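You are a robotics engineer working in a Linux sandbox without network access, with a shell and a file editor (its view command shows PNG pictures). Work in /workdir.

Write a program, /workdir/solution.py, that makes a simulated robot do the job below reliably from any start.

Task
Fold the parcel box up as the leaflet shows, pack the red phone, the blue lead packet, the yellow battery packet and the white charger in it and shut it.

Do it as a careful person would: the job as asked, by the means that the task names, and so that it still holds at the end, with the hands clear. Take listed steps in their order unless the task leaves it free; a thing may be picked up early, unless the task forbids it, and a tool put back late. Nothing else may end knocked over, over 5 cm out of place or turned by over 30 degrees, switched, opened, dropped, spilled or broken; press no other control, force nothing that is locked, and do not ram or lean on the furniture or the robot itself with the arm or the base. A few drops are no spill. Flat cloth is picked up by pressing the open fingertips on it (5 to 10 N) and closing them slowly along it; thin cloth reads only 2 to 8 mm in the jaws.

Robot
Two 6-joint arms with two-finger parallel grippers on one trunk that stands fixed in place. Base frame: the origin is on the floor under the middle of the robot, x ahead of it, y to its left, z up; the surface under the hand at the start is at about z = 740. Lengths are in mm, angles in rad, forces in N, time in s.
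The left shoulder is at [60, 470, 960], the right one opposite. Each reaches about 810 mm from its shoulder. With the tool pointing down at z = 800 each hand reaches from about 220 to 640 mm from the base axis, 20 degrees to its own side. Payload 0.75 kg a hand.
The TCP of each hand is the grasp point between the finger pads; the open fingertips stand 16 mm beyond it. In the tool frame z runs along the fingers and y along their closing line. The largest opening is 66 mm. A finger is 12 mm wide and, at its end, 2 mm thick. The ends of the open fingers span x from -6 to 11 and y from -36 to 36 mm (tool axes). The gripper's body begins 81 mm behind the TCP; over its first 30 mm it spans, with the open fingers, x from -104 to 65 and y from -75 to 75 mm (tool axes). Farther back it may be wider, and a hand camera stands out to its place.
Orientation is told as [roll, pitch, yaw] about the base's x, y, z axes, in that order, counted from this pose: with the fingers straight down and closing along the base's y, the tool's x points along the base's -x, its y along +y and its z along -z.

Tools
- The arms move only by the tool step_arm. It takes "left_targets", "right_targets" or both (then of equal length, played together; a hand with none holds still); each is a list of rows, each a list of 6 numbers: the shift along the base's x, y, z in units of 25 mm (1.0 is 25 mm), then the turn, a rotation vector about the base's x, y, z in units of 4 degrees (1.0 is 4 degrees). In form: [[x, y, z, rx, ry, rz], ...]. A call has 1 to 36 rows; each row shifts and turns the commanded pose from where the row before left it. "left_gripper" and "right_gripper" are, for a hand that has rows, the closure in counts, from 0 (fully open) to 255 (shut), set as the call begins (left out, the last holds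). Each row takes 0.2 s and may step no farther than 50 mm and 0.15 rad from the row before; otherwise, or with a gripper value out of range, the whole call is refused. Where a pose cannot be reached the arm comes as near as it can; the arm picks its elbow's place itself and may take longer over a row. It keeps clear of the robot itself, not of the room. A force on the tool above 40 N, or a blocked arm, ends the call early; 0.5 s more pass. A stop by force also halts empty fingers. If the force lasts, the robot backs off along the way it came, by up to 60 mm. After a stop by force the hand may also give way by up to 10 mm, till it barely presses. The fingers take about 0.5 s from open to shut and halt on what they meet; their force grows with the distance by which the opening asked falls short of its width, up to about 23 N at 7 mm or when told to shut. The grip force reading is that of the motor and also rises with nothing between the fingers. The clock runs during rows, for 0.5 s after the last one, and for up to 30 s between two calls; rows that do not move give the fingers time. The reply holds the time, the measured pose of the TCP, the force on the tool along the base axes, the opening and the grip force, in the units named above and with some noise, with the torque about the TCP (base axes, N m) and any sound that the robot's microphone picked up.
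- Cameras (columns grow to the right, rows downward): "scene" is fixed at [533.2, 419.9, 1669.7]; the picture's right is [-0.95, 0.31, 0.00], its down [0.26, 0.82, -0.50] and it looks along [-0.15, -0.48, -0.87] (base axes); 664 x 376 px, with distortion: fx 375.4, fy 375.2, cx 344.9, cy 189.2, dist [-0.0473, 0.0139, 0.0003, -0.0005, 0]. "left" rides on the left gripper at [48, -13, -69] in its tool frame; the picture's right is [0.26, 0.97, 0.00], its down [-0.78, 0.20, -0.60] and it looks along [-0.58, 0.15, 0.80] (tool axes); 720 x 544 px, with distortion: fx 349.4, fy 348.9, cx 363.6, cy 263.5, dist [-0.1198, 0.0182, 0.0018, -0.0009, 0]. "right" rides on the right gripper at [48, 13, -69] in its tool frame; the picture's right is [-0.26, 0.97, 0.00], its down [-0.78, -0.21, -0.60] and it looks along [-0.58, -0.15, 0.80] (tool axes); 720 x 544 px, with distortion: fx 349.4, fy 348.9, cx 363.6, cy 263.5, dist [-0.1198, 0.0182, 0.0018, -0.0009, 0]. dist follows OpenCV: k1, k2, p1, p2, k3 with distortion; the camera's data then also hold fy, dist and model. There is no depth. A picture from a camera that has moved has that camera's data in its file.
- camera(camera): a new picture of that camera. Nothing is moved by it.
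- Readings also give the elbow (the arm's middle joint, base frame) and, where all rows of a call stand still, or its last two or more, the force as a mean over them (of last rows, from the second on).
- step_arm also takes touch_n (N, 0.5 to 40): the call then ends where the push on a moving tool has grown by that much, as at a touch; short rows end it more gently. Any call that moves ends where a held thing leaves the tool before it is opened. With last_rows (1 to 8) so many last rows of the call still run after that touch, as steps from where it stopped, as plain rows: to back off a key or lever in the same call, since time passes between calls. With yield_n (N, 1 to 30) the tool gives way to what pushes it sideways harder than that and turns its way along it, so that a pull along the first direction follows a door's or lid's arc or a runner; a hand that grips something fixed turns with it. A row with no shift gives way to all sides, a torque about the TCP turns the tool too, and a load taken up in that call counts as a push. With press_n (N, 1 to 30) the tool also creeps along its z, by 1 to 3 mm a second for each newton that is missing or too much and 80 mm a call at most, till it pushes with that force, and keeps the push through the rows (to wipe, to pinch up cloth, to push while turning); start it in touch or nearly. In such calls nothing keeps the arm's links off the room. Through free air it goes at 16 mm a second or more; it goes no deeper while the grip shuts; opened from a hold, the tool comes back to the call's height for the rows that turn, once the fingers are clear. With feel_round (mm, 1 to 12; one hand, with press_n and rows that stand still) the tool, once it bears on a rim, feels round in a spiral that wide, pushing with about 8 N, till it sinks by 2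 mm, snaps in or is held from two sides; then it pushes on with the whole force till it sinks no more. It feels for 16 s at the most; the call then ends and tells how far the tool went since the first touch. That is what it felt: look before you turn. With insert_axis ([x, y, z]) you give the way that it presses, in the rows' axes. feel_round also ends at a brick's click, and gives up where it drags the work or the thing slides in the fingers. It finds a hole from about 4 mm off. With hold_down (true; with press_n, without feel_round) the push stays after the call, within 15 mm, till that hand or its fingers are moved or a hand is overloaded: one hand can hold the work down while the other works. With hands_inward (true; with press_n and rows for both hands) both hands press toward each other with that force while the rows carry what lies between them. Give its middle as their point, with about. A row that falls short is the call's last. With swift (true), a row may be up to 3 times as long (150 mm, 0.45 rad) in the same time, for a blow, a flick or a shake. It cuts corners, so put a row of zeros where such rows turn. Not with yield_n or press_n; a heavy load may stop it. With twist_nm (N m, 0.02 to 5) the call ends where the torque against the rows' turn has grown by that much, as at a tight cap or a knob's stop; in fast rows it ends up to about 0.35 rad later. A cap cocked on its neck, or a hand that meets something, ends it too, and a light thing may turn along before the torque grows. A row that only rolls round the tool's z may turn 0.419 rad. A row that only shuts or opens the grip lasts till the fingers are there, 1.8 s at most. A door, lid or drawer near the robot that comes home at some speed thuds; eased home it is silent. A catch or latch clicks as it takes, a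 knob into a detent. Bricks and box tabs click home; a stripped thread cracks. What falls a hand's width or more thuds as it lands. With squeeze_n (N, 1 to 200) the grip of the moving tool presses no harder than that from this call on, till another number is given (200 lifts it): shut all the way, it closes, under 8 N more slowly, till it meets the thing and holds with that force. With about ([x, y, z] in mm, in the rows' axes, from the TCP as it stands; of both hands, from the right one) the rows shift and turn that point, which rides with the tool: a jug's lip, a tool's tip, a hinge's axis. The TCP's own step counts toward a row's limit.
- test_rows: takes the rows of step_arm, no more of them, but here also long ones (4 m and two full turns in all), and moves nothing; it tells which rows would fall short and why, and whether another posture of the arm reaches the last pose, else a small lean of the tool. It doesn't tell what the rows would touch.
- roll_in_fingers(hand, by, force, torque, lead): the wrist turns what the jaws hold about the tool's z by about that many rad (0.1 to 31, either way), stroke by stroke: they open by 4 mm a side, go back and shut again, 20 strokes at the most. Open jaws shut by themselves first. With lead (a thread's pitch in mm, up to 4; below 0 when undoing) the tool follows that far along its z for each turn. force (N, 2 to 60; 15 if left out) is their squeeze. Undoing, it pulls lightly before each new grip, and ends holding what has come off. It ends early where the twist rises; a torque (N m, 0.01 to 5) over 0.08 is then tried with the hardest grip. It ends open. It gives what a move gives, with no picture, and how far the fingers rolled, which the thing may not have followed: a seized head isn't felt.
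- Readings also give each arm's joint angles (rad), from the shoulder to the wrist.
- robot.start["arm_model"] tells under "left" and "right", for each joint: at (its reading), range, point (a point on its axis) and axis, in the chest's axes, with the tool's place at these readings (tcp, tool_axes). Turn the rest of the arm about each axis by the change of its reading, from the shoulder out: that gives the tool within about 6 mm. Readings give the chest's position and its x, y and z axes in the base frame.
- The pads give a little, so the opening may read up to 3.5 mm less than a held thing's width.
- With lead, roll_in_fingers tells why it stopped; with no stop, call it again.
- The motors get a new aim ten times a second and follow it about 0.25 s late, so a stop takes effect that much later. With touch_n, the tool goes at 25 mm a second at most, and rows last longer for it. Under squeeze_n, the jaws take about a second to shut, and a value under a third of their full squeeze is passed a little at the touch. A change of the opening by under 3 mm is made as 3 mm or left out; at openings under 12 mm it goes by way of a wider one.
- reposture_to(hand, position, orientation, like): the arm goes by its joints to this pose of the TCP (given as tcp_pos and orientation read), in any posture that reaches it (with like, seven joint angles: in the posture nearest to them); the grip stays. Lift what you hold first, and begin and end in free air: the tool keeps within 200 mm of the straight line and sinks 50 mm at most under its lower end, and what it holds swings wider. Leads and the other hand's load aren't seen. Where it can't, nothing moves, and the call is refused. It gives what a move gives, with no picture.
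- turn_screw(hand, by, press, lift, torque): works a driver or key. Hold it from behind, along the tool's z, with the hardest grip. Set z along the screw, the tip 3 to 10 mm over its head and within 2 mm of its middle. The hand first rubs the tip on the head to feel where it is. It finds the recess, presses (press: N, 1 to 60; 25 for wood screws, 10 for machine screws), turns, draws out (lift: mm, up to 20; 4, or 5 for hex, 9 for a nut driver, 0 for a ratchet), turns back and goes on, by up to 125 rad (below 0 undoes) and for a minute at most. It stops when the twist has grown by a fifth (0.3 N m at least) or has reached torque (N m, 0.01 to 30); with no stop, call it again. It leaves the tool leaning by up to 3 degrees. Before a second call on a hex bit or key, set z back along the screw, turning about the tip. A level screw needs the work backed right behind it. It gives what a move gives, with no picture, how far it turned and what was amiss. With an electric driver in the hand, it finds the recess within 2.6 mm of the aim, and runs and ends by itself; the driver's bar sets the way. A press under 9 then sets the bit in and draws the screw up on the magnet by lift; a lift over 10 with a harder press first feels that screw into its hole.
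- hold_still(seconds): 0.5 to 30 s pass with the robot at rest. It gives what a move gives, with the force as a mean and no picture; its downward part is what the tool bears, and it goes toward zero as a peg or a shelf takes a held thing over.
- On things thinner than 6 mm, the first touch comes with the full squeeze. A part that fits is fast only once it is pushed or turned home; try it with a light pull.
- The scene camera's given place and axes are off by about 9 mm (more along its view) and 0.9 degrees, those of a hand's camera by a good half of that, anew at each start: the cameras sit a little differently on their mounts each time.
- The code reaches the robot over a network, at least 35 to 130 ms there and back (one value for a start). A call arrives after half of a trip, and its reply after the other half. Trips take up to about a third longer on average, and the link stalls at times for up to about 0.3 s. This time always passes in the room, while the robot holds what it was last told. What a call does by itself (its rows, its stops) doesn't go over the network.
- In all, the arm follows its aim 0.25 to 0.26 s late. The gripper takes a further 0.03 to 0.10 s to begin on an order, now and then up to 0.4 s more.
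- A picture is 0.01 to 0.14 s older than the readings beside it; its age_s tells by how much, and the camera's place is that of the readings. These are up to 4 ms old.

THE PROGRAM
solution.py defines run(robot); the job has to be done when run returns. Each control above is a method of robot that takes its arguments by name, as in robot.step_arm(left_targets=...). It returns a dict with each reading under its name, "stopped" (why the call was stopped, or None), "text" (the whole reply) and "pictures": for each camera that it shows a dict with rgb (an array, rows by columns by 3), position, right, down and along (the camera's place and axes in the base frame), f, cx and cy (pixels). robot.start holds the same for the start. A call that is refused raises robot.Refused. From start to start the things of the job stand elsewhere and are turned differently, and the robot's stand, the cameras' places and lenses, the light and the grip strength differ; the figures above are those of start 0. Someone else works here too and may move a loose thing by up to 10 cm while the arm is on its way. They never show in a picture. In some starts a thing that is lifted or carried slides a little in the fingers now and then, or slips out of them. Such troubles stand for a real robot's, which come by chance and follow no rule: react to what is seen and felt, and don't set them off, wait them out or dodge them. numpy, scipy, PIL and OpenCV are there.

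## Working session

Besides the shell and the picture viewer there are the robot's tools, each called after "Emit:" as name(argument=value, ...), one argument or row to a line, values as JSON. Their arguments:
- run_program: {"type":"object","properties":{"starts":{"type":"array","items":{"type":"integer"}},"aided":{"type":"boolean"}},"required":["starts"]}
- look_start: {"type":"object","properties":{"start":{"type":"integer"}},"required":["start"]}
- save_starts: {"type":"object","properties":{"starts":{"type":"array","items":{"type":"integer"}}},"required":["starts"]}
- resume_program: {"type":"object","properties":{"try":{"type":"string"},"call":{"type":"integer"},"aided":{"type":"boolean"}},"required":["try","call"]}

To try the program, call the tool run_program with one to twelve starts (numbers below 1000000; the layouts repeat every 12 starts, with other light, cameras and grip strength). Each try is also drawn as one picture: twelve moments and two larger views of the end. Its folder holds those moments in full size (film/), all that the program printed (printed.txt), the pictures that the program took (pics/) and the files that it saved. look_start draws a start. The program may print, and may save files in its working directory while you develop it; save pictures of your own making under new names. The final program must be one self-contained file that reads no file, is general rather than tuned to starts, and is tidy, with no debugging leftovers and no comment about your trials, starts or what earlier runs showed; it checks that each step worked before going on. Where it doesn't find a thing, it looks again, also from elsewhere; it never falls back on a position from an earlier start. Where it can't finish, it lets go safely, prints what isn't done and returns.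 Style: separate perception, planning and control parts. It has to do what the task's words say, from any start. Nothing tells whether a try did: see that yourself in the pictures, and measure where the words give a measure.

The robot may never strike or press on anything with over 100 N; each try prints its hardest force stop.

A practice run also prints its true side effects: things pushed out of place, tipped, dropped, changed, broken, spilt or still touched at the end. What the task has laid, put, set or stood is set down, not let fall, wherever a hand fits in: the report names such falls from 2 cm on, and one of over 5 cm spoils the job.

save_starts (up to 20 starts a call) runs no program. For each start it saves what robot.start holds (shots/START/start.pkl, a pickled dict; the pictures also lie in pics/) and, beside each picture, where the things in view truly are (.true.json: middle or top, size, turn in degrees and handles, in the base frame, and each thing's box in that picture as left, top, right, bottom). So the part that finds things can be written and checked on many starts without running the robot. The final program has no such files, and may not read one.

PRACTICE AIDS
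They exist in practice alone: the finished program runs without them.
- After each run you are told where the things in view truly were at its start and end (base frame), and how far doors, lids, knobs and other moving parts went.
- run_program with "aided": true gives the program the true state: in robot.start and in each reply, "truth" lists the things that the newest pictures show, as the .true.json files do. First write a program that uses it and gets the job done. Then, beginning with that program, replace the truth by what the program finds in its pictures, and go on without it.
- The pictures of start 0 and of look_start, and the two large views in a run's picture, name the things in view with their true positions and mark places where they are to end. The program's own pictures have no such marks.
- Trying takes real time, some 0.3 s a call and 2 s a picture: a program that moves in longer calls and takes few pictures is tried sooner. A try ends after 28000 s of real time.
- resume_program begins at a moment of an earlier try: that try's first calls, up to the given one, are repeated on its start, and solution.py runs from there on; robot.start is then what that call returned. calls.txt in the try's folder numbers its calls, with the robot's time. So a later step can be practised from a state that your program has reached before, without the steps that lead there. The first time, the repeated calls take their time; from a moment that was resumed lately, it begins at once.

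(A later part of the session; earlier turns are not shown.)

```bash
cd /workdir && wc -l src/*.py dev/*.py && ls runs | tail -20
```

```text
   312 src/a_model.py
   655 src/b_perception.py
   505 src/c_moves.py
   348 src/c_plans.py
   387 src/d_control.py
   177 src/e_job.py
     7 dev/build.py
    21 dev/cam.py
    23 dev/clear.py
    21 dev/close_ok.py
   415 dev/ctl.py
    19 dev/dry.py
    42 dev/dry2.py
    29 dev/exp_survey.py
    58 dev/flatfit.py
    71 dev/hook.py
    45 dev/kin.py
    36 dev/lib.py
    12 dev/sheet.py
  3183 total
050_start3
050_start9
051_start0
051_start1
051_start10
051_start11
051_start2
051_start3
051_start4
051_start5
051_start6
051_start7
051_start8
051_start9
052_start1
052_start8
053_start1
053_start4
053_start7
053_start9
```

```bash
cd /workdir && cat src/a_model.py
```

```text
"""Folds a flat parcel box with two arms, packs four things in it and shuts it.

Parts: models (arms, hands, box, things), perception, planning, control, and the job itself.
Lengths are in mm, forces in N, joint angles in rad, hinge and tool angles in degrees.

Box frame: origin on the table under the middle of the base, x across, y toward the lid, z up.
Tip frame: the tool frame moved forward to the fingertips.
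"""
import itertools
import re
from collections import namedtuple

import cv2
import numpy as np
from scipy import ndimage
from scipy.spatial import ConvexHull
from scipy.spatial.transform import Rotation


# ======================================================================================
# Models
# ======================================================================================

class Trouble(Exception):
    """A step cannot be done as planned."""


Pose = namedtuple("Pose", "p R")
UP = np.array([0.0, 0.0, 1.0])
TABLE = 740.0


def turn(vector):
    return Rotation.from_rotvec(vector).as_matrix()


def turn_vector(R):
    return Rotation.from_matrix(R).as_rotvec()


def about(axis, angle):
    """Rotation(s) by angle (rad) about the coordinate axis 0, 1 or 2."""
    c, s = np.cos(angle), np.sin(angle)
    i, j = (axis + 1) % 3, (axis + 2) % 3
    R = np.zeros(np.shape(angle) + (3, 3))
    R[..., axis, axis] = 1
    R[..., i, i] = R[..., j, j] = c
    R[..., j, i], R[..., i, j] = s, -s
    return R


def pitch(degrees):
    return about(1, np.radians(degrees))


def yaw(degrees):
    return about(2, np.radians(degrees))


def cos_sin(degrees):
    return np.cos(np.radians(degrees)), np.sin(np.radians(degrees))


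def wrap(degrees):
    return (degrees + 180) % 360 - 180


def rotate(R, v):
    return (R @ np.asarray(v, float)[..., None])[..., 0]


def compose(a, b):
    return Pose(a.p + rotate(a.R, b.p), a.R @ b.R)


def place(pose, points):
    """Points given in a pose's frame, told in the outer frame."""
    return np.asarray(points, float) @ np.swapaxes(pose.R, -1, -2) + pose.p[..., None, :]


def on_table(spot, height=TABLE):
    """The frame(s) of a thing that lies at spot = (x, y, yaw)."""
    spot = np.asarray(spot, float)
    return Pose(np.stack([spot[..., 0], spot[..., 1], np.full(spot.shape[:-1], height)], -1), yaw(spot[..., 2]))


class Solid:
    """A convex body: its corners, its face planes, and points spread along its edges."""

    def __init__(self, corners, spacing=8.0):
        self.corners = np.array(corners, float)
        planes = ConvexHull(self.corners).equations
        self.planes = planes[np.unique(planes.round(4) + 0.0, axis=0, return_index=True)[1]]
        touches = np.abs(self.corners @ self.planes[:, :3].T + self.planes[:, 3]) < 1e-3
        points, tangents, faces, edges = [], [], [], []
        for a, b in itertools.combinations(range(len(self.corners)), 2):
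            shared = np.flatnonzero(touches[a] & touches[b])
            span = self.corners[b] - self.corners[a]
            length = np.linalg.norm(span)
            if len(shared) == 2 and length > 5:
                count = max(1, int(length / spacing))
                points += [self.corners[a] + span * (k + 0.5) / count for k in range(count)]
                tangents += [span / length] * count
                faces += [shared] * count
                edges += [a * 32 + b] * count
        self.points, self.tangents, self.faces, self.edges = map(np.array, (points, tangents, faces, edges))
        self.probes = np.concatenate([self.corners, self.points[::max(1, round(16 / spacing))]])

    def outline(self, eye):
        """Which edge points lie on the silhouette, seen from eye (in the body's frame)."""
        facing = self.planes[:, :3] @ eye + self.planes[:, 3] > 0
        return facing[self.faces[:, 0]] != facing[self.faces[:, 1]]

    def hit(self, eye, rays):
        """How far along each ray the body begins (inf where it is missed)."""
        rate = rays @ self.planes[:, :3].T
        t = -(self.planes[:, :3] @ eye + self.planes[:, 3]) / np.where(np.abs(rate) < 1e-9, 1e-9, rate)
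        enter = np.where(rate < 0, t, -np.inf).max(1)
        leave = np.where(rate >= 0, t, np.inf).min(1)
        return np.where((enter < leave) & (enter > 0), enter, np.inf)

    def distance(self, points):
        """A lower bound of the points' distance from the body."""
        return (points @ self.planes[:, :3].T + self.planes[:, 3]).max(-1)


def block(low, high, spacing=8.0):
    return Solid(list(itertools.product(*zip(low, high))), spacing)


# ---- arms ----

SIDES = ("left", "right")
OTHER = {"left": "right", "right": "left"}
HANDED = {"left": -1.0, "right": 1.0}
SHOULDER = {"left": np.array([60.0, 470, 960]), "right": np.array([60.0, -470, 960])}
JOINT_LOW = np.array([-3.054, -1.815, 0.035, -3.054, 0.0, -3.054])
JOINT_HIGH = np.array([3.054, 1.2217, 3.1067, 3.054, 2.199, 3.054])
JOINT_AXES = (2, 1, 1, 2, 1, 2)
LINKS = np.array([[0, 0, 0], [59.5, 0, 300], [0, 0, 200], [0, 0, 100], [0, 0, 104.8], [0, 0, 111]])
TIP_AHEAD = 16.0
DOWN = np.diag([-1.0, 1, -1])

# An arm's calibration: how the real arm differs from the one that the readings assume.
ZEROS, FOOT, FOOT_TILT, LENGTHS = slice(0, 6), slice(6, 9), slice(9, 11), slice(11, 14)
CAMERA, CAMERA_TURN, REST, REST_TURN = slice(14, 17), slice(17, 20), slice(20, 23), slice(23, 26)
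CALIBRATION_SIGMA = np.r_[0.02, 0.015, 0.015, 0.05, 0.05, 0.05, [3.5] * 3, [0.007] * 2, [1.0] * 3,
                          3.5, 3.5, 7.0, [0.006] * 3, [0.8] * 3, [0.002] * 3]
AS_READ = np.zeros(26)


def arm_chain(side, q, calibration=AS_READ):
    """The tip's pose, and each joint's place and axis."""
    links = LINKS.copy()
    links[[1, 2, 5], 2] += calibration[LENGTHS]
    p, R = SHOULDER[side] + calibration[FOOT], turn(np.r_[calibration[FOOT_TILT], 0])
    places, axes = [], []
    for angle, axis, link in zip(q + calibration[ZEROS], JOINT_AXES, links):
        sign = HANDED[side] if axis == 2 else 1
        places.append(p)
        axes.append(sign * R[:, axis])
        R = R @ about(axis, sign * angle)
        p = p + R @ link
    return Pose(p + calibration[REST], turn(calibration[REST_TURN]) @ R), np.array(places), np.array(axes)


def tip_pose(side, q, calibration=AS_READ):
    return arm_chain(side, q, calibration)[0]


def jacobian(side, q):
    tip, places, axes = arm_chain(side, q)
    return np.vstack([np.cross(axes, tip.p - places).T, axes.T])


def joints_for(side, pose, calibration=AS_READ):
    """Joint readings, elbow up and wrist bent down, that put the tip at the pose(s); nan out of reach."""
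    foot = turn(np.r_[calibration[FOOT_TILT], 0])
    R = foot.T @ turn(-calibration[REST_TURN]) @ pose.R
    upper, fore, hand = np.array([300, 300, 215.8]) + calibration[LENGTHS]
    wrist = (pose.p - calibration[REST] - calibration[FOOT] - SHOULDER[side]) @ foot - hand * R[..., 2]
    crank, upper = np.arctan2(LINKS[1, 0], upper), np.hypot(LINKS[1, 0], upper)
    bend = ((wrist ** 2).sum(-1) - upper ** 2 - fore ** 2) / (2 * upper * fore)
    bend = np.arccos(np.where(np.abs(bend) < 1, bend, np.nan))
    swing = np.arctan2(wrist[..., 1], wrist[..., 0])
    slope = np.arctan2(np.hypot(wrist[..., 0], wrist[..., 1]), wrist[..., 2])
    lift = slope - np.arctan2(fore * np.sin(bend), upper + fore * np.cos(bend)) - crank
    M = np.swapaxes(about(2, swing) @ about(1, lift + bend + crank), -1, -2) @ R
    s = HANDED[side]
    return np.stack([s * swing, lift, bend + crank, s * np.arctan2(M[..., 1, 2], M[..., 0, 2]),
                     np.arccos(np.clip(M[..., 2, 2], -1, 1)), s * np.arctan2(M[..., 2, 1], -M[..., 2, 0])],
                    -1) - calibration[ZEROS]


# ---- hands (tip frame) ----

OPEN = 66.0
TIP_BACK, TIP_FRONT, TIP_MIDDLE = -1.7, 8.0, 3.1
# Cross sections of a finger: depth behind the tip, x from, x to, y from, y to (y from its pad outward).
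FINGER_SECTIONS = ((0, TIP_BACK, TIP_FRONT, 0, 3), (40, -16.5, 16.1, 4.2, 20.4), (88, -30, 36, 5, 38))
HAND_BODY = [block((-30, -75, -122), (30, 75, -88)), block((-105, -21, -148), (-30, 21, -100)),
             block((30, -28, -107), (62, 28, -85)), block((-30, -30, -216), (30, 30, -122))]
DECK = block((-200, -610, 770), (195, 610, 833), 200)


def finger(sign, sections, spacing=8.0):
    return Solid([(x, sign * y, -depth) for depth, *span in sections for x in span[:2] for y in span[2:]], spacing)


FINGER_ENDS = {sign: finger(sign, FINGER_SECTIONS[:2], 3.0) for sign in (-1, 1)}
FINGER_ROOTS = {sign: finger(sign, FINGER_SECTIONS[1:]) for sign in (-1, 1)}


def finger_pose(tip, sign, width):
    return Pose(tip.p + tip.R[:, 1] * sign * width / 2, tip.R)


def hand_bodies(tip, width):
    """The hand as (solid, pose) pairs, fingers first."""
    fingers = [(part[sign], finger_pose(tip, sign, width)) for sign in (-1, 1) for part in (FINGER_ENDS, FINGER_ROOTS)]
    return fingers + [(solid, tip) for solid in HAND_BODY]


# ---- the box (flat, in the box frame) ----

CARD = 2.6
SIDE_X, SIDE_LENGTH, EAR_Y = 101.5, 55.1, 78.3
FRONT_Y, TOP_Y, INNER_Y, INNER_EDGE = -81.7, -136.7, -143.3, -196.2
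BACK_Y, LID_Y, FLAP_Y, FLAP_EDGE = 81.6, 136.8, 290.5, 339.0
WING_X, WING_LENGTH = 98.0, 47.5

Panel = namedtuple("Panel", "parent hinge axis solid")


def panel(parent, hinge, outward, outline):
    solid = Solid([(x, y, z) for x, y in outline for z in (0, CARD)])
    return Panel(parent, np.r_[hinge, CARD / 2], np.cross(np.r_[outward, 0], UP), solid)


def strip(half_width, near, far, far_half_width=None):
    tapered = far_half_width or half_width
    return [(-half_width, near), (half_width, near), (tapered, far), (-tapered, far)]


def side_name(sx):
    return "right side" if sx > 0 else "left side"


def wing_name(sx):
    return "right wing" if sx > 0 else "left wing"


def ear_name(sx, sy):
    return f"{'right' if sx > 0 else 'left'} {'back' if sy > 0 else 'front'} ear"


def box_panels():
    ear = [(105, EAR_Y), (154.7, EAR_Y), (154.7, 118), (144, 137.5), (105, 137.5)]
    wing = [(WING_X, 143), (108, 144.5), (117, 150.5), (126.5, 161), (136.5, 177.5), (145.5, 197),
            (145.5, 266.5), (WING_X, 283.5)]
    panels = {
        "base": panel(None, (0, 0), (0, 1), strip(SIDE_X, FRONT_Y, BACK_Y)),
        "front wall": panel("base", (0, FRONT_Y), (0, -1), strip(102.8, FRONT_Y, TOP_Y)),
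        "wall top": panel("front wall", (0, TOP_Y), (0, -1), strip(96.7, TOP_Y, INNER_Y)),
        "inner wall": panel("wall top", (0, INNER_Y), (0, -1), strip(96.7, INNER_Y, INNER_EDGE)),
        "back wall": panel("base", (0, BACK_Y), (0, 1), strip(102.8, BACK_Y, LID_Y)),
        "lid": panel("back wall", (0, LID_Y), (0, 1), strip(WING_X, LID_Y, FLAP_Y)),
        "flap": panel("lid", (0, FLAP_Y), (0, 1), strip(94, FLAP_Y, FLAP_EDGE, 82)),
    }
    for sx in (1, -1):
        side = [(sx * x, y) for x in (SIDE_X, SIDE_X + SIDE_LENGTH) for y in (-EAR_Y, EAR_Y)]
        panels[side_name(sx)] = panel("base", (sx * SIDE_X, 0), (sx, 0), side)
        panels[wing_name(sx)] = panel("lid", (sx * WING_X, 0), (sx, 0), [(sx * x, y) for x, y in wing])
        for sy in (1, -1):
            panels[ear_name(sx, sy)] = panel(side_name(sx), (0, sy * EAR_Y), (0, sy), [(sx * x, sy * y) for x, y in ear])
    return panels


PANELS = box_panels()
HINGES = [name for name in PANELS if name != "base"]


def panel_poses(angles, frame=Pose(np.zeros(3), np.eye(3))):
    """Where each flat panel is carried by the hinge angles (a dict; those left out are flat)."""
    poses = {"base": frame}
    for name in HINGES:
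        parent, hinge, axis, _ = PANELS[name]
        R = turn(axis * np.radians(angles.get(name, 0.0)))
        poses[name] = compose(poses[parent], Pose(hinge - R @ hinge, R))
    return poses


def carried_by(hinge):
    """The panels that turn with a hinge."""
    names = [hinge]
    for name in HINGES:
        if PANELS[name].parent in names:
            names.append(name)
    return names


# ---- the things to pack: width, length and height, and their place in the box ----

Thing = namedtuple("Thing", "size berth")
THINGS = {
    "red phone": Thing((49, 112, 17), (49, 5)),
    "blue lead packet": Thing((42, 85, 20), (-3, -14)),
    "yellow battery packet": Thing((44, 66, 16), (-52, 32)),
    "white charger": Thing((40, 52, 24), (-52, -32)),
}
THING_SOLIDS = {name: block((-w / 2, -l / 2, 0), (w / 2, l / 2, h)) for name, ((w, l, h), _) in THINGS.items()}
THING_TOPS = {name: block((1 - w / 2, 1 - l / 2, h - 1), (w / 2 - 1, l / 2 - 1, h)) for name, ((w, l, h), _) in THINGS.items()}
```

```bash
cd /workdir && sed -n 1,340p src/b_perception.py
```

```text
# ======================================================================================
# Perception
# ======================================================================================

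ARM = {"left": slice(0, 26), "right": slice(26, 52)}
SPOT, HEIGHT = slice(52, 55), 55
HINGE = {name: 56 + k for k, name in enumerate(HINGES)}
STATE_SIZE = 56 + len(HINGES)


def sample(image, uv):
    return ndimage.map_coordinates(image, [uv[..., 1], uv[..., 0]], order=1, mode="nearest")


def disc(radius):
    return cv2.getStructuringElement(cv2.MORPH_ELLIPSE, (2 * radius + 1, 2 * radius + 1))


def grow(mask, radius):
    return cv2.dilate(mask.astype(np.uint8), disc(radius)) > 0


def shrink(mask, radius):
    return cv2.erode(mask.astype(np.uint8), disc(radius)) > 0


def grey_balance(rgb, gains=None):
    """Channel gains that make the table, the commonest near-grey in a picture, neutral."""
    pixels = cv2.blur(rgb, (5, 5))[::5, ::5].reshape(-1, 3).astype(float) + 1
    pixels = pixels[(pixels.mean(1) > 60) & (pixels.max(1) < 245)]
    tint = np.log(pixels[:, [0, 2]] / pixels[:, [1]])
    if gains is None:
        counts, xs, ys = np.histogram2d(*tint.T, bins=25, range=[[-0.15, 0.2], [-0.2, 0.15]])
        i, j = np.unravel_index(ndimage.gaussian_filter(counts, 1).argmax(), counts.shape)
        centre = np.array([xs[i], ys[j]])
    else:
        centre = -np.log(gains[[0, 2]])
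    for _ in range(3):
        near = np.linalg.norm(tint - centre, axis=1) < 0.04
        if near.mean() > 0.1:
            centre = tint[near].mean(0)
    return np.exp(-np.array([centre[0], 0, centre[1]]))


class View:
    """A hand camera's picture, free of distortion and colour cast, with the posture it was taken in."""

    BORDER = 50

    def __init__(self, side, picture, joints, widths, gains):
        self.side, self.joints, self.widths = side, joints, widths
        axes = np.array([picture["right"], picture["down"], picture["along"]], float).T
        tip = tip_pose(side, joints[side])
        self.mount = Pose(tip.R.T @ (np.array(picture["position"]) - tip.p), tip.R.T @ turn(turn_vector(axes)))
        self.focal = np.array([picture["f"], picture.get("fy", picture["f"])])
        self.centre = np.array([picture["cx"], picture["cy"]]) + self.BORDER
        self.shape = tuple(n + 2 * self.BORDER for n in picture["rgb"].shape[:2])
        lens = [np.array([[self.focal[0], 0, self.centre[0] - b], [0, self.focal[1], self.centre[1] - b], [0, 0, 1]])
                for b in (self.BORDER, 0)]
        maps = cv2.initUndistortRectifyMap(lens[0], np.array(picture.get("dist", [0.0] * 5)), None, lens[1],
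                                           self.shape[::-1], cv2.CV_32FC1)
        rgb = cv2.remap(picture["rgb"].astype("f4"), *maps, cv2.INTER_LINEAR, borderMode=cv2.BORDER_REPLICATE)
        self.framed = cv2.remap(np.ones(picture["rgb"].shape[:2], np.uint8), *maps, cv2.INTER_NEAREST) > 0
        red, green, blue = np.moveaxis(cv2.GaussianBlur(rgb, (0, 0), 0.8) * gains.astype("f4"), 2, 0)
        total = red + green + blue + 12
        self.light = np.log(total)
        self.warm = (red - blue) / total
        self.green = (green - (red + blue) / 2) / total
        self.hidden = ~self.framed

    def camera(self, calibration):
        mount = compose(self.mount, Pose(calibration[CAMERA], turn(calibration[CAMERA_TURN])))
        return compose(tip_pose(self.side, self.joints[self.side], calibration), mount)

    def project(self, camera, points):
        local = (points - camera.p) @ camera.R
        return local[..., :2] / np.maximum(local[..., 2:], 1) * self.focal + self.centre, local[..., 2]

    def rays(self, camera, uv):
        """The pixels' rays, scaled so that a length along them is a depth."""
        return np.concatenate([(uv - self.centre) / self.focal, np.ones(uv.shape[:-1] + (1,))], -1) @ camera.R.T

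    def covered(self, camera, bodies, step=1):
        """The pixels, each step-th of them, that the bodies cover."""
        mask = np.zeros((-(-self.shape[0] // step), -(-self.shape[1] // step)), np.uint8)
        for solid, pose in bodies:
            corners = place(pose, solid.corners)
            uv, depth = self.project(camera, corners)
            if depth.min() < 10:
                cuts = [a + (b - a) * (da - 10) / (da - db) for a, da in zip(corners, depth)
                        for b, db in zip(corners, depth) if da >= 10 > db]
                uv = self.project(camera, np.array([*corners[depth >= 10], *cuts]).reshape(-1, 3))[0]
            if len(uv) > 2:
                cv2.fillConvexPoly(mask, cv2.convexHull((uv * (8 / step)).astype(np.int32)), 1, shift=3)
        return mask > 0

    def shows(self, uv, mask=None):
        """Whether the pixels lie in the picture and clear of the robot (or in the given mask)."""
        u, v = np.rint(uv[..., 0]).astype(int), np.rint(uv[..., 1]).astype(int)
        inside = (u >= 0) & (v >= 0) & (u < self.shape[1]) & (v < self.shape[0])
        return inside & (~self.hidden if mask is None else mask)[v * inside, u * inside]

    def card(self):
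        """+1 where a pixel has the colour of card, -1 where it has not, 0 where it doesn't tell."""
        telling = ~self.hidden & (self.warm < 0.4) & (self.warm > -0.1) & (self.green > -0.05)
        return np.clip((self.warm - 0.09) / 0.04, -1, 1) * telling


Edges = namedtuple("Edges", "points owner edge uv normal depth on_table")


def trace_edges(view, camera, bodies, owners, table):
    """Points on the visible outlines of the bodies numbered in owners; on_table marks those seen against it."""
    eyes = [(camera.p - pose.p) @ pose.R for _, pose in bodies]
    found = []
    for k in owners:
        solid, pose = bodies[k]
        keep = solid.outline(eyes[k])
        points = place(pose, solid.points[keep])
        uv, depth = view.project(camera, points)
        along = view.project(camera, points + 0.5 * solid.tangents[keep] @ pose.R.T)[0] - uv
        inward = view.project(camera, points + 0.01 * (place(pose, solid.corners).mean(0) - points))[0] - uv
        normal = along[:, ::-1] * [1, -1] / (np.linalg.norm(along, axis=1, keepdims=True) + 1e-9)
        normal *= -np.sign((normal * inward).sum(1, keepdims=True))
        found.append((points, np.full(len(uv), k), 1024 * k + solid.edges[keep], uv, normal, depth))
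    points, owner, edge, uv, normal, depth = map(np.concatenate, zip(*found))
    keep = (depth > 30) & view.shows(uv + 3 * normal) & view.shows(uv - 3 * normal)
    points, owner, edge, uv, normal, depth = (a[keep] for a in (points, owner, edge, uv, normal, depth))
    rays = view.rays(camera, np.concatenate([uv + k * normal for k in (-2.5, 1, 5)]))
    nearest = np.min([solid.hit(eye, rays @ pose.R) for (solid, pose), eye in zip(bodies, eyes)], 0)
    inner, outer, farther = nearest.reshape(3, -1)
    clear = np.isinf(outer) & np.isinf(farther)
    keep = (inner > depth - 12) & (clear | (np.minimum(outer, farther) > depth + 8))
    clear &= table.lies_behind(camera.p, rays[2 * len(uv):])
    return Edges(*(a[keep] for a in (points, owner, edge, uv, normal, depth, clear)))


def edge_profiles(view, edges, reach):
    """Offsets along each edge point's normal, and how much of an edge the picture shows at them."""
    offsets = np.arange(-reach - 3, reach + 4)
    across = edges.uv[:, None] + offsets[:, None] * edges.normal[:, None]
    grid = across + np.arange(-4, 5, 2)[:, None, None, None] * (edges.normal[:, None, ::-1] * [1, -1])
    light, warm = (ndimage.gaussian_filter1d(sample(image, grid), 1.0, axis=2, order=1)
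                   for image in (view.light, view.warm))
    against_table = -warm.mean(0) / 0.012
    against_any = 0.6 * np.hypot(light.mean(0) / 0.02, warm.mean(0) / 0.012) + 0.4 * np.abs(light).mean(0) / 0.02
    strength = np.where(edges.on_table[:, None], against_table, against_any)
    return offsets, strength * view.shows(across) * (np.abs(offsets) <= reach)


def best_offsets(offsets, strength, spread):
    """Where each profile peaks, nearer peaks being preferred, and how high."""
    rows = np.arange(len(strength))
    rank = np.sqrt(np.maximum(strength, 0)) * np.exp(-0.5 * (offsets / spread[:, None]) ** 2)
    rank[:, 1:-1] *= (strength[:, 1:-1] >= strength[:, 2:]) & (strength[:, 1:-1] >= strength[:, :-2])
    k = np.clip(rank.argmax(1), 1, len(offsets) - 2)
    a, b, c = strength[rows, k - 1], strength[rows, k], strength[rows, k + 1]
    return offsets[k] + np.clip(0.5 * (a - c) / np.minimum(a - 2 * b + c, -1e-6), -1, 1), b


def climb(score, spot, steps):
    """Pattern search for the best spot near the given one."""
    spot, best = np.array(spot, float), score(spot)
    for step in steps:
        moves = np.concatenate([np.diag(step), -np.diag(step)])
        for _ in range(12):
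            scores = [score(spot + move) for move in moves]
            if max(scores) <= best:
                break
            best, spot = max(scores), spot + moves[np.argmax(scores)]
    return spot, best


class TableMap:
    """Where the bare table top has been seen, and what has to be taken to stand elsewhere."""

    CELL, LOW, SHAPE = 5.0, np.array([50.0, -800.0]), (170, 320)

    def __init__(self):
        self.height = TABLE
        self.bare = self.inset = None
        self.headroom = np.full(self.SHAPE, 100.0)

    def cells(self):
        xy = self.LOW + self.CELL * np.stack(np.indices(self.SHAPE), -1)
        return np.concatenate([xy, np.full(self.SHAPE + (1,), self.height)], -1)

    def index(self, points):
        return np.clip(np.rint((points[..., :2] - self.LOW) / self.CELL), 0, np.array(self.SHAPE) - 1).astype(int)

    def at(self, grid, points):
        index = self.index(points)
        return grid[index[..., 0], index[..., 1]]

    def lies_behind(self, eye, rays):
        if self.bare is None:
            return np.ones(rays.shape[:-1], bool)
        reach = (self.height - eye[2]) / np.minimum(rays[..., 2:], -1e-3)
        return self.at(self.bare, eye + reach * rays)

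    def under(self, bodies):
        mask = np.zeros(self.SHAPE, np.uint8)
        for solid, pose in bodies:
            corners = (place(pose, solid.corners)[:, 1::-1] - self.LOW[::-1]) / self.CELL
            cv2.fillConvexPoly(mask, cv2.convexHull((corners * 8).astype(np.int32)), 1, shift=3)
        return mask > 0

    def survey(self, sightings, blank, things, height):
        """Spreads out from the blank over all that is smooth and grey in the (view, camera) sightings."""
        self.height = height
        cells, known = self.cells(), self.under(blank)
        patches = []
        for view, camera in sightings:
            uv, depth = view.project(camera, cells)
            seen = view.shows(uv) & (depth > 50) & (np.linalg.norm(cells - camera.p, axis=-1) < 800)
            labels = ndimage.label(plain_grey(view))[0]
            patches.append(seen * labels[tuple(np.rint(uv[..., ::-1] * seen[..., None]).astype(int).transpose(2, 0, 1))])
        bare = np.zeros(self.SHAPE, bool)
        seeds = grow(known, 3) & ~grow(known, 1)
        for _ in range(4):
            for patch in patches:
                hits, sizes = np.bincount(patch[seeds], minlength=patch.max() + 1), np.bincount(patch.ravel())
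                bare |= (patch > 0) & ((hits > 15) & ((hits > 0.15 * sizes) | (hits > 60)))[patch]
            seeds |= shrink(bare, 1)
        filled = shrink(grow(bare | known | grow(self.under(things), 2), 3), 3)
        islands = ndimage.label(filled)[0]
        island = islands == np.bincount(islands[known]).argmax()
        hull = cv2.convexHull(np.argwhere(island & bare)[:, ::-1].astype(np.int32))
        self.bare = island & (cv2.fillConvexPoly(np.zeros(self.SHAPE, np.uint8), hull, 1) > 0)
        self.inset = (ndimage.distance_transform_edt(self.bare) - ndimage.distance_transform_edt(~self.bare)) * self.CELL
        blocked = ~self.bare & (np.cumsum(shrink(self.bare, 4), 0) > 0) | ~self.bare.any(0) & (cells[..., 0] > 350)
        self.headroom = (ndimage.distance_transform_edt(~blocked) - ndimage.distance_transform_edt(blocked)) * self.CELL

    def clearance(self, points):
        """How far points are from what stands beyond the bare table, taken to be low at its rim and to rise."""
        beside, above = self.at(self.headroom, points), points[..., 2] - self.height
        return np.maximum(beside, np.maximum((above - 80 + 2 * np.minimum(beside, 0)) / 2.2, above - 300))


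def plain_grey(view):
    light = cv2.GaussianBlur(view.light, (0, 0), 1.2)
    slope = np.hypot(*np.gradient(light))
    warm, green = (cv2.GaussianBlur(image, (0, 0), 2) for image in (view.warm, view.green))
    grey = (np.abs(warm - 0.005) < 0.045) & (np.abs(green) < 0.022) & ~view.hidden
    return shrink(grey & (slope < 0.018), 1)


def thing_colour(view, name):
    """+1 where a pixel has the thing's colour, -1 where it has not, 0 where it doesn't tell."""
    if name == "white charger":
        grey = (np.abs(view.warm) < 0.07) & (np.abs(view.green) < 0.03) & ~view.hidden
        around = [cv2.blur(image.astype("f4"), (151, 151)) for image in (view.light * grey, grey)]
        excess = view.light - around[0] / np.maximum(around[1], 1e-3)
        evidence = np.where(grey, np.clip((excess - 0.09) / 0.06, -1, 1), -1)
    elif name == "blue lead packet":
        evidence = np.clip((-view.warm - 0.08) / 0.05, -1, 1)
    elif name == "yellow battery packet":
        evidence = np.clip(np.minimum(view.warm - 0.2, view.green - 0.05) / 0.03, -1, 1)
    else:
        faint = ndimage.label(shrink(grow((view.warm > 0.02) & (view.green < -0.022), 2), 2))[0]
        strong = np.bincount(faint[(view.warm > 0.13) & (view.green < -0.08)], minlength=faint.max() + 1)
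        evidence = np.where((faint > 0) & (strong > 30)[faint], 1.0, -1.0)
    filled = np.zeros(view.shape, np.uint8)
    blobs = shrink(grow((evidence > 0.3) & ~view.hidden, 2), 2).astype(np.uint8)
    outlines = cv2.findContours(blobs, cv2.RETR_EXTERNAL, cv2.CHAIN_APPROX_SIMPLE)[0]
    for outline in outlines:
        cv2.fillConvexPoly(filled, cv2.convexHull(outline), 1)
    return np.where(filled, 1.0, evidence) * ~view.hidden


class ThingFinder:
    """Matches one thing's shape to its colour in one view."""

    def __init__(self, name, view, camera, height):
        self.name, self.view, self.camera, self.height = name, view, camera, height
        self.evidence = thing_colour(view, name)
        self.coarse = cv2.blur(self.evidence, (2, 2))[::2, ::2]
        self.sides = np.maximum(self.coarse, 0 if name == "white charger" else -1)

    def masks(self, spot):
        pose = on_table(spot, self.height)
        return [self.view.covered(self.camera, [(solids[self.name], pose)], 2) for solids in (THING_TOPS, THING_SOLIDS)]

    def score(self, spot):
        top, whole = self.masks(spot)
        return self.coarse[top].sum() + 0.6 * self.sides[whole & ~top].sum()

    def quality(self, spot):
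        """How well (up to 1) the thing fits there, and how much of its top is in sight."""
        top, whole = self.masks(spot)
        corners = place(on_table(spot, self.height), THING_TOPS[self.name].points)
        uv, depth = self.view.project(self.camera, corners)
        shown = (self.view.shows(uv) & (depth > 50)).mean()
        if shown < 0.3 or top.sum() < 20:
            return 0.0, 0.0
        beside = grow(whole, 5) & ~grow(whole, 1)
        return self.coarse[top & (self.coarse != 0)].mean() - 1.5 * (self.coarse[beside] > 0).mean(), shown

    def refine(self, spot):
        return climb(self.score, spot, [(3, 3, 4), (1, 1, 1.5)])[0]

    def candidates(self, allowed):
        width, length, tall = THINGS[self.name].size
        labels = ndimage.label(self.evidence > 0.3)[0]
        areas = np.bincount(labels.ravel())
        for blob in np.flatnonzero(areas[1:] > 150) + 1:
            ray = self.view.rays(self.camera, np.argwhere(labels == blob).mean(0)[::-1])
            depth = (self.height + 0.75 * tall - self.camera.p[2]) / min(ray[2], -1e-3)
            middle = self.camera.p + depth * ray
            if 0.15 < areas[blob] * depth ** 2 / (width * length * self.view.focal.prod()) < 3.5 and allowed(middle):
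                starts = sorted(([*middle[:2], angle] for angle in range(0, 180, 20)), key=self.score)[-2:]
                yield max((self.refine(climb(self.score, start, [(8, 8, 10)])[0]) for start in starts), key=self.score)


def find_thing(name, sightings, height, allowed):
    """The spot of a thing at this height that the (view, camera) sightings agree on best, or None."""
    finders = [ThingFinder(name, view, camera, height) for view, camera in sightings]
    best, most = None, 0.1
    for finder in finders:
        for spot in finder.candidates(allowed):
            quality, shown = finder.quality(spot)
            if quality < 0.5:
                continue
            merit = 0.0
            for other in finders:
                if other.quality(spot)[1]:
                    agreement, part = other.quality(other.refine(spot))
                    merit += max(agreement - 0.5, -0.3) * part
            merit *= quality * shown ** 2 * (300 / np.linalg.norm(finder.camera.p - [*spot[:2], height])) ** 0.5
            if merit > most:
                best, most = spot, merit
    return best


class Belief:
    """A Gaussian estimate of both arms' calibration, the box's place and its hinge angles."""

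    def __init__(self):
```

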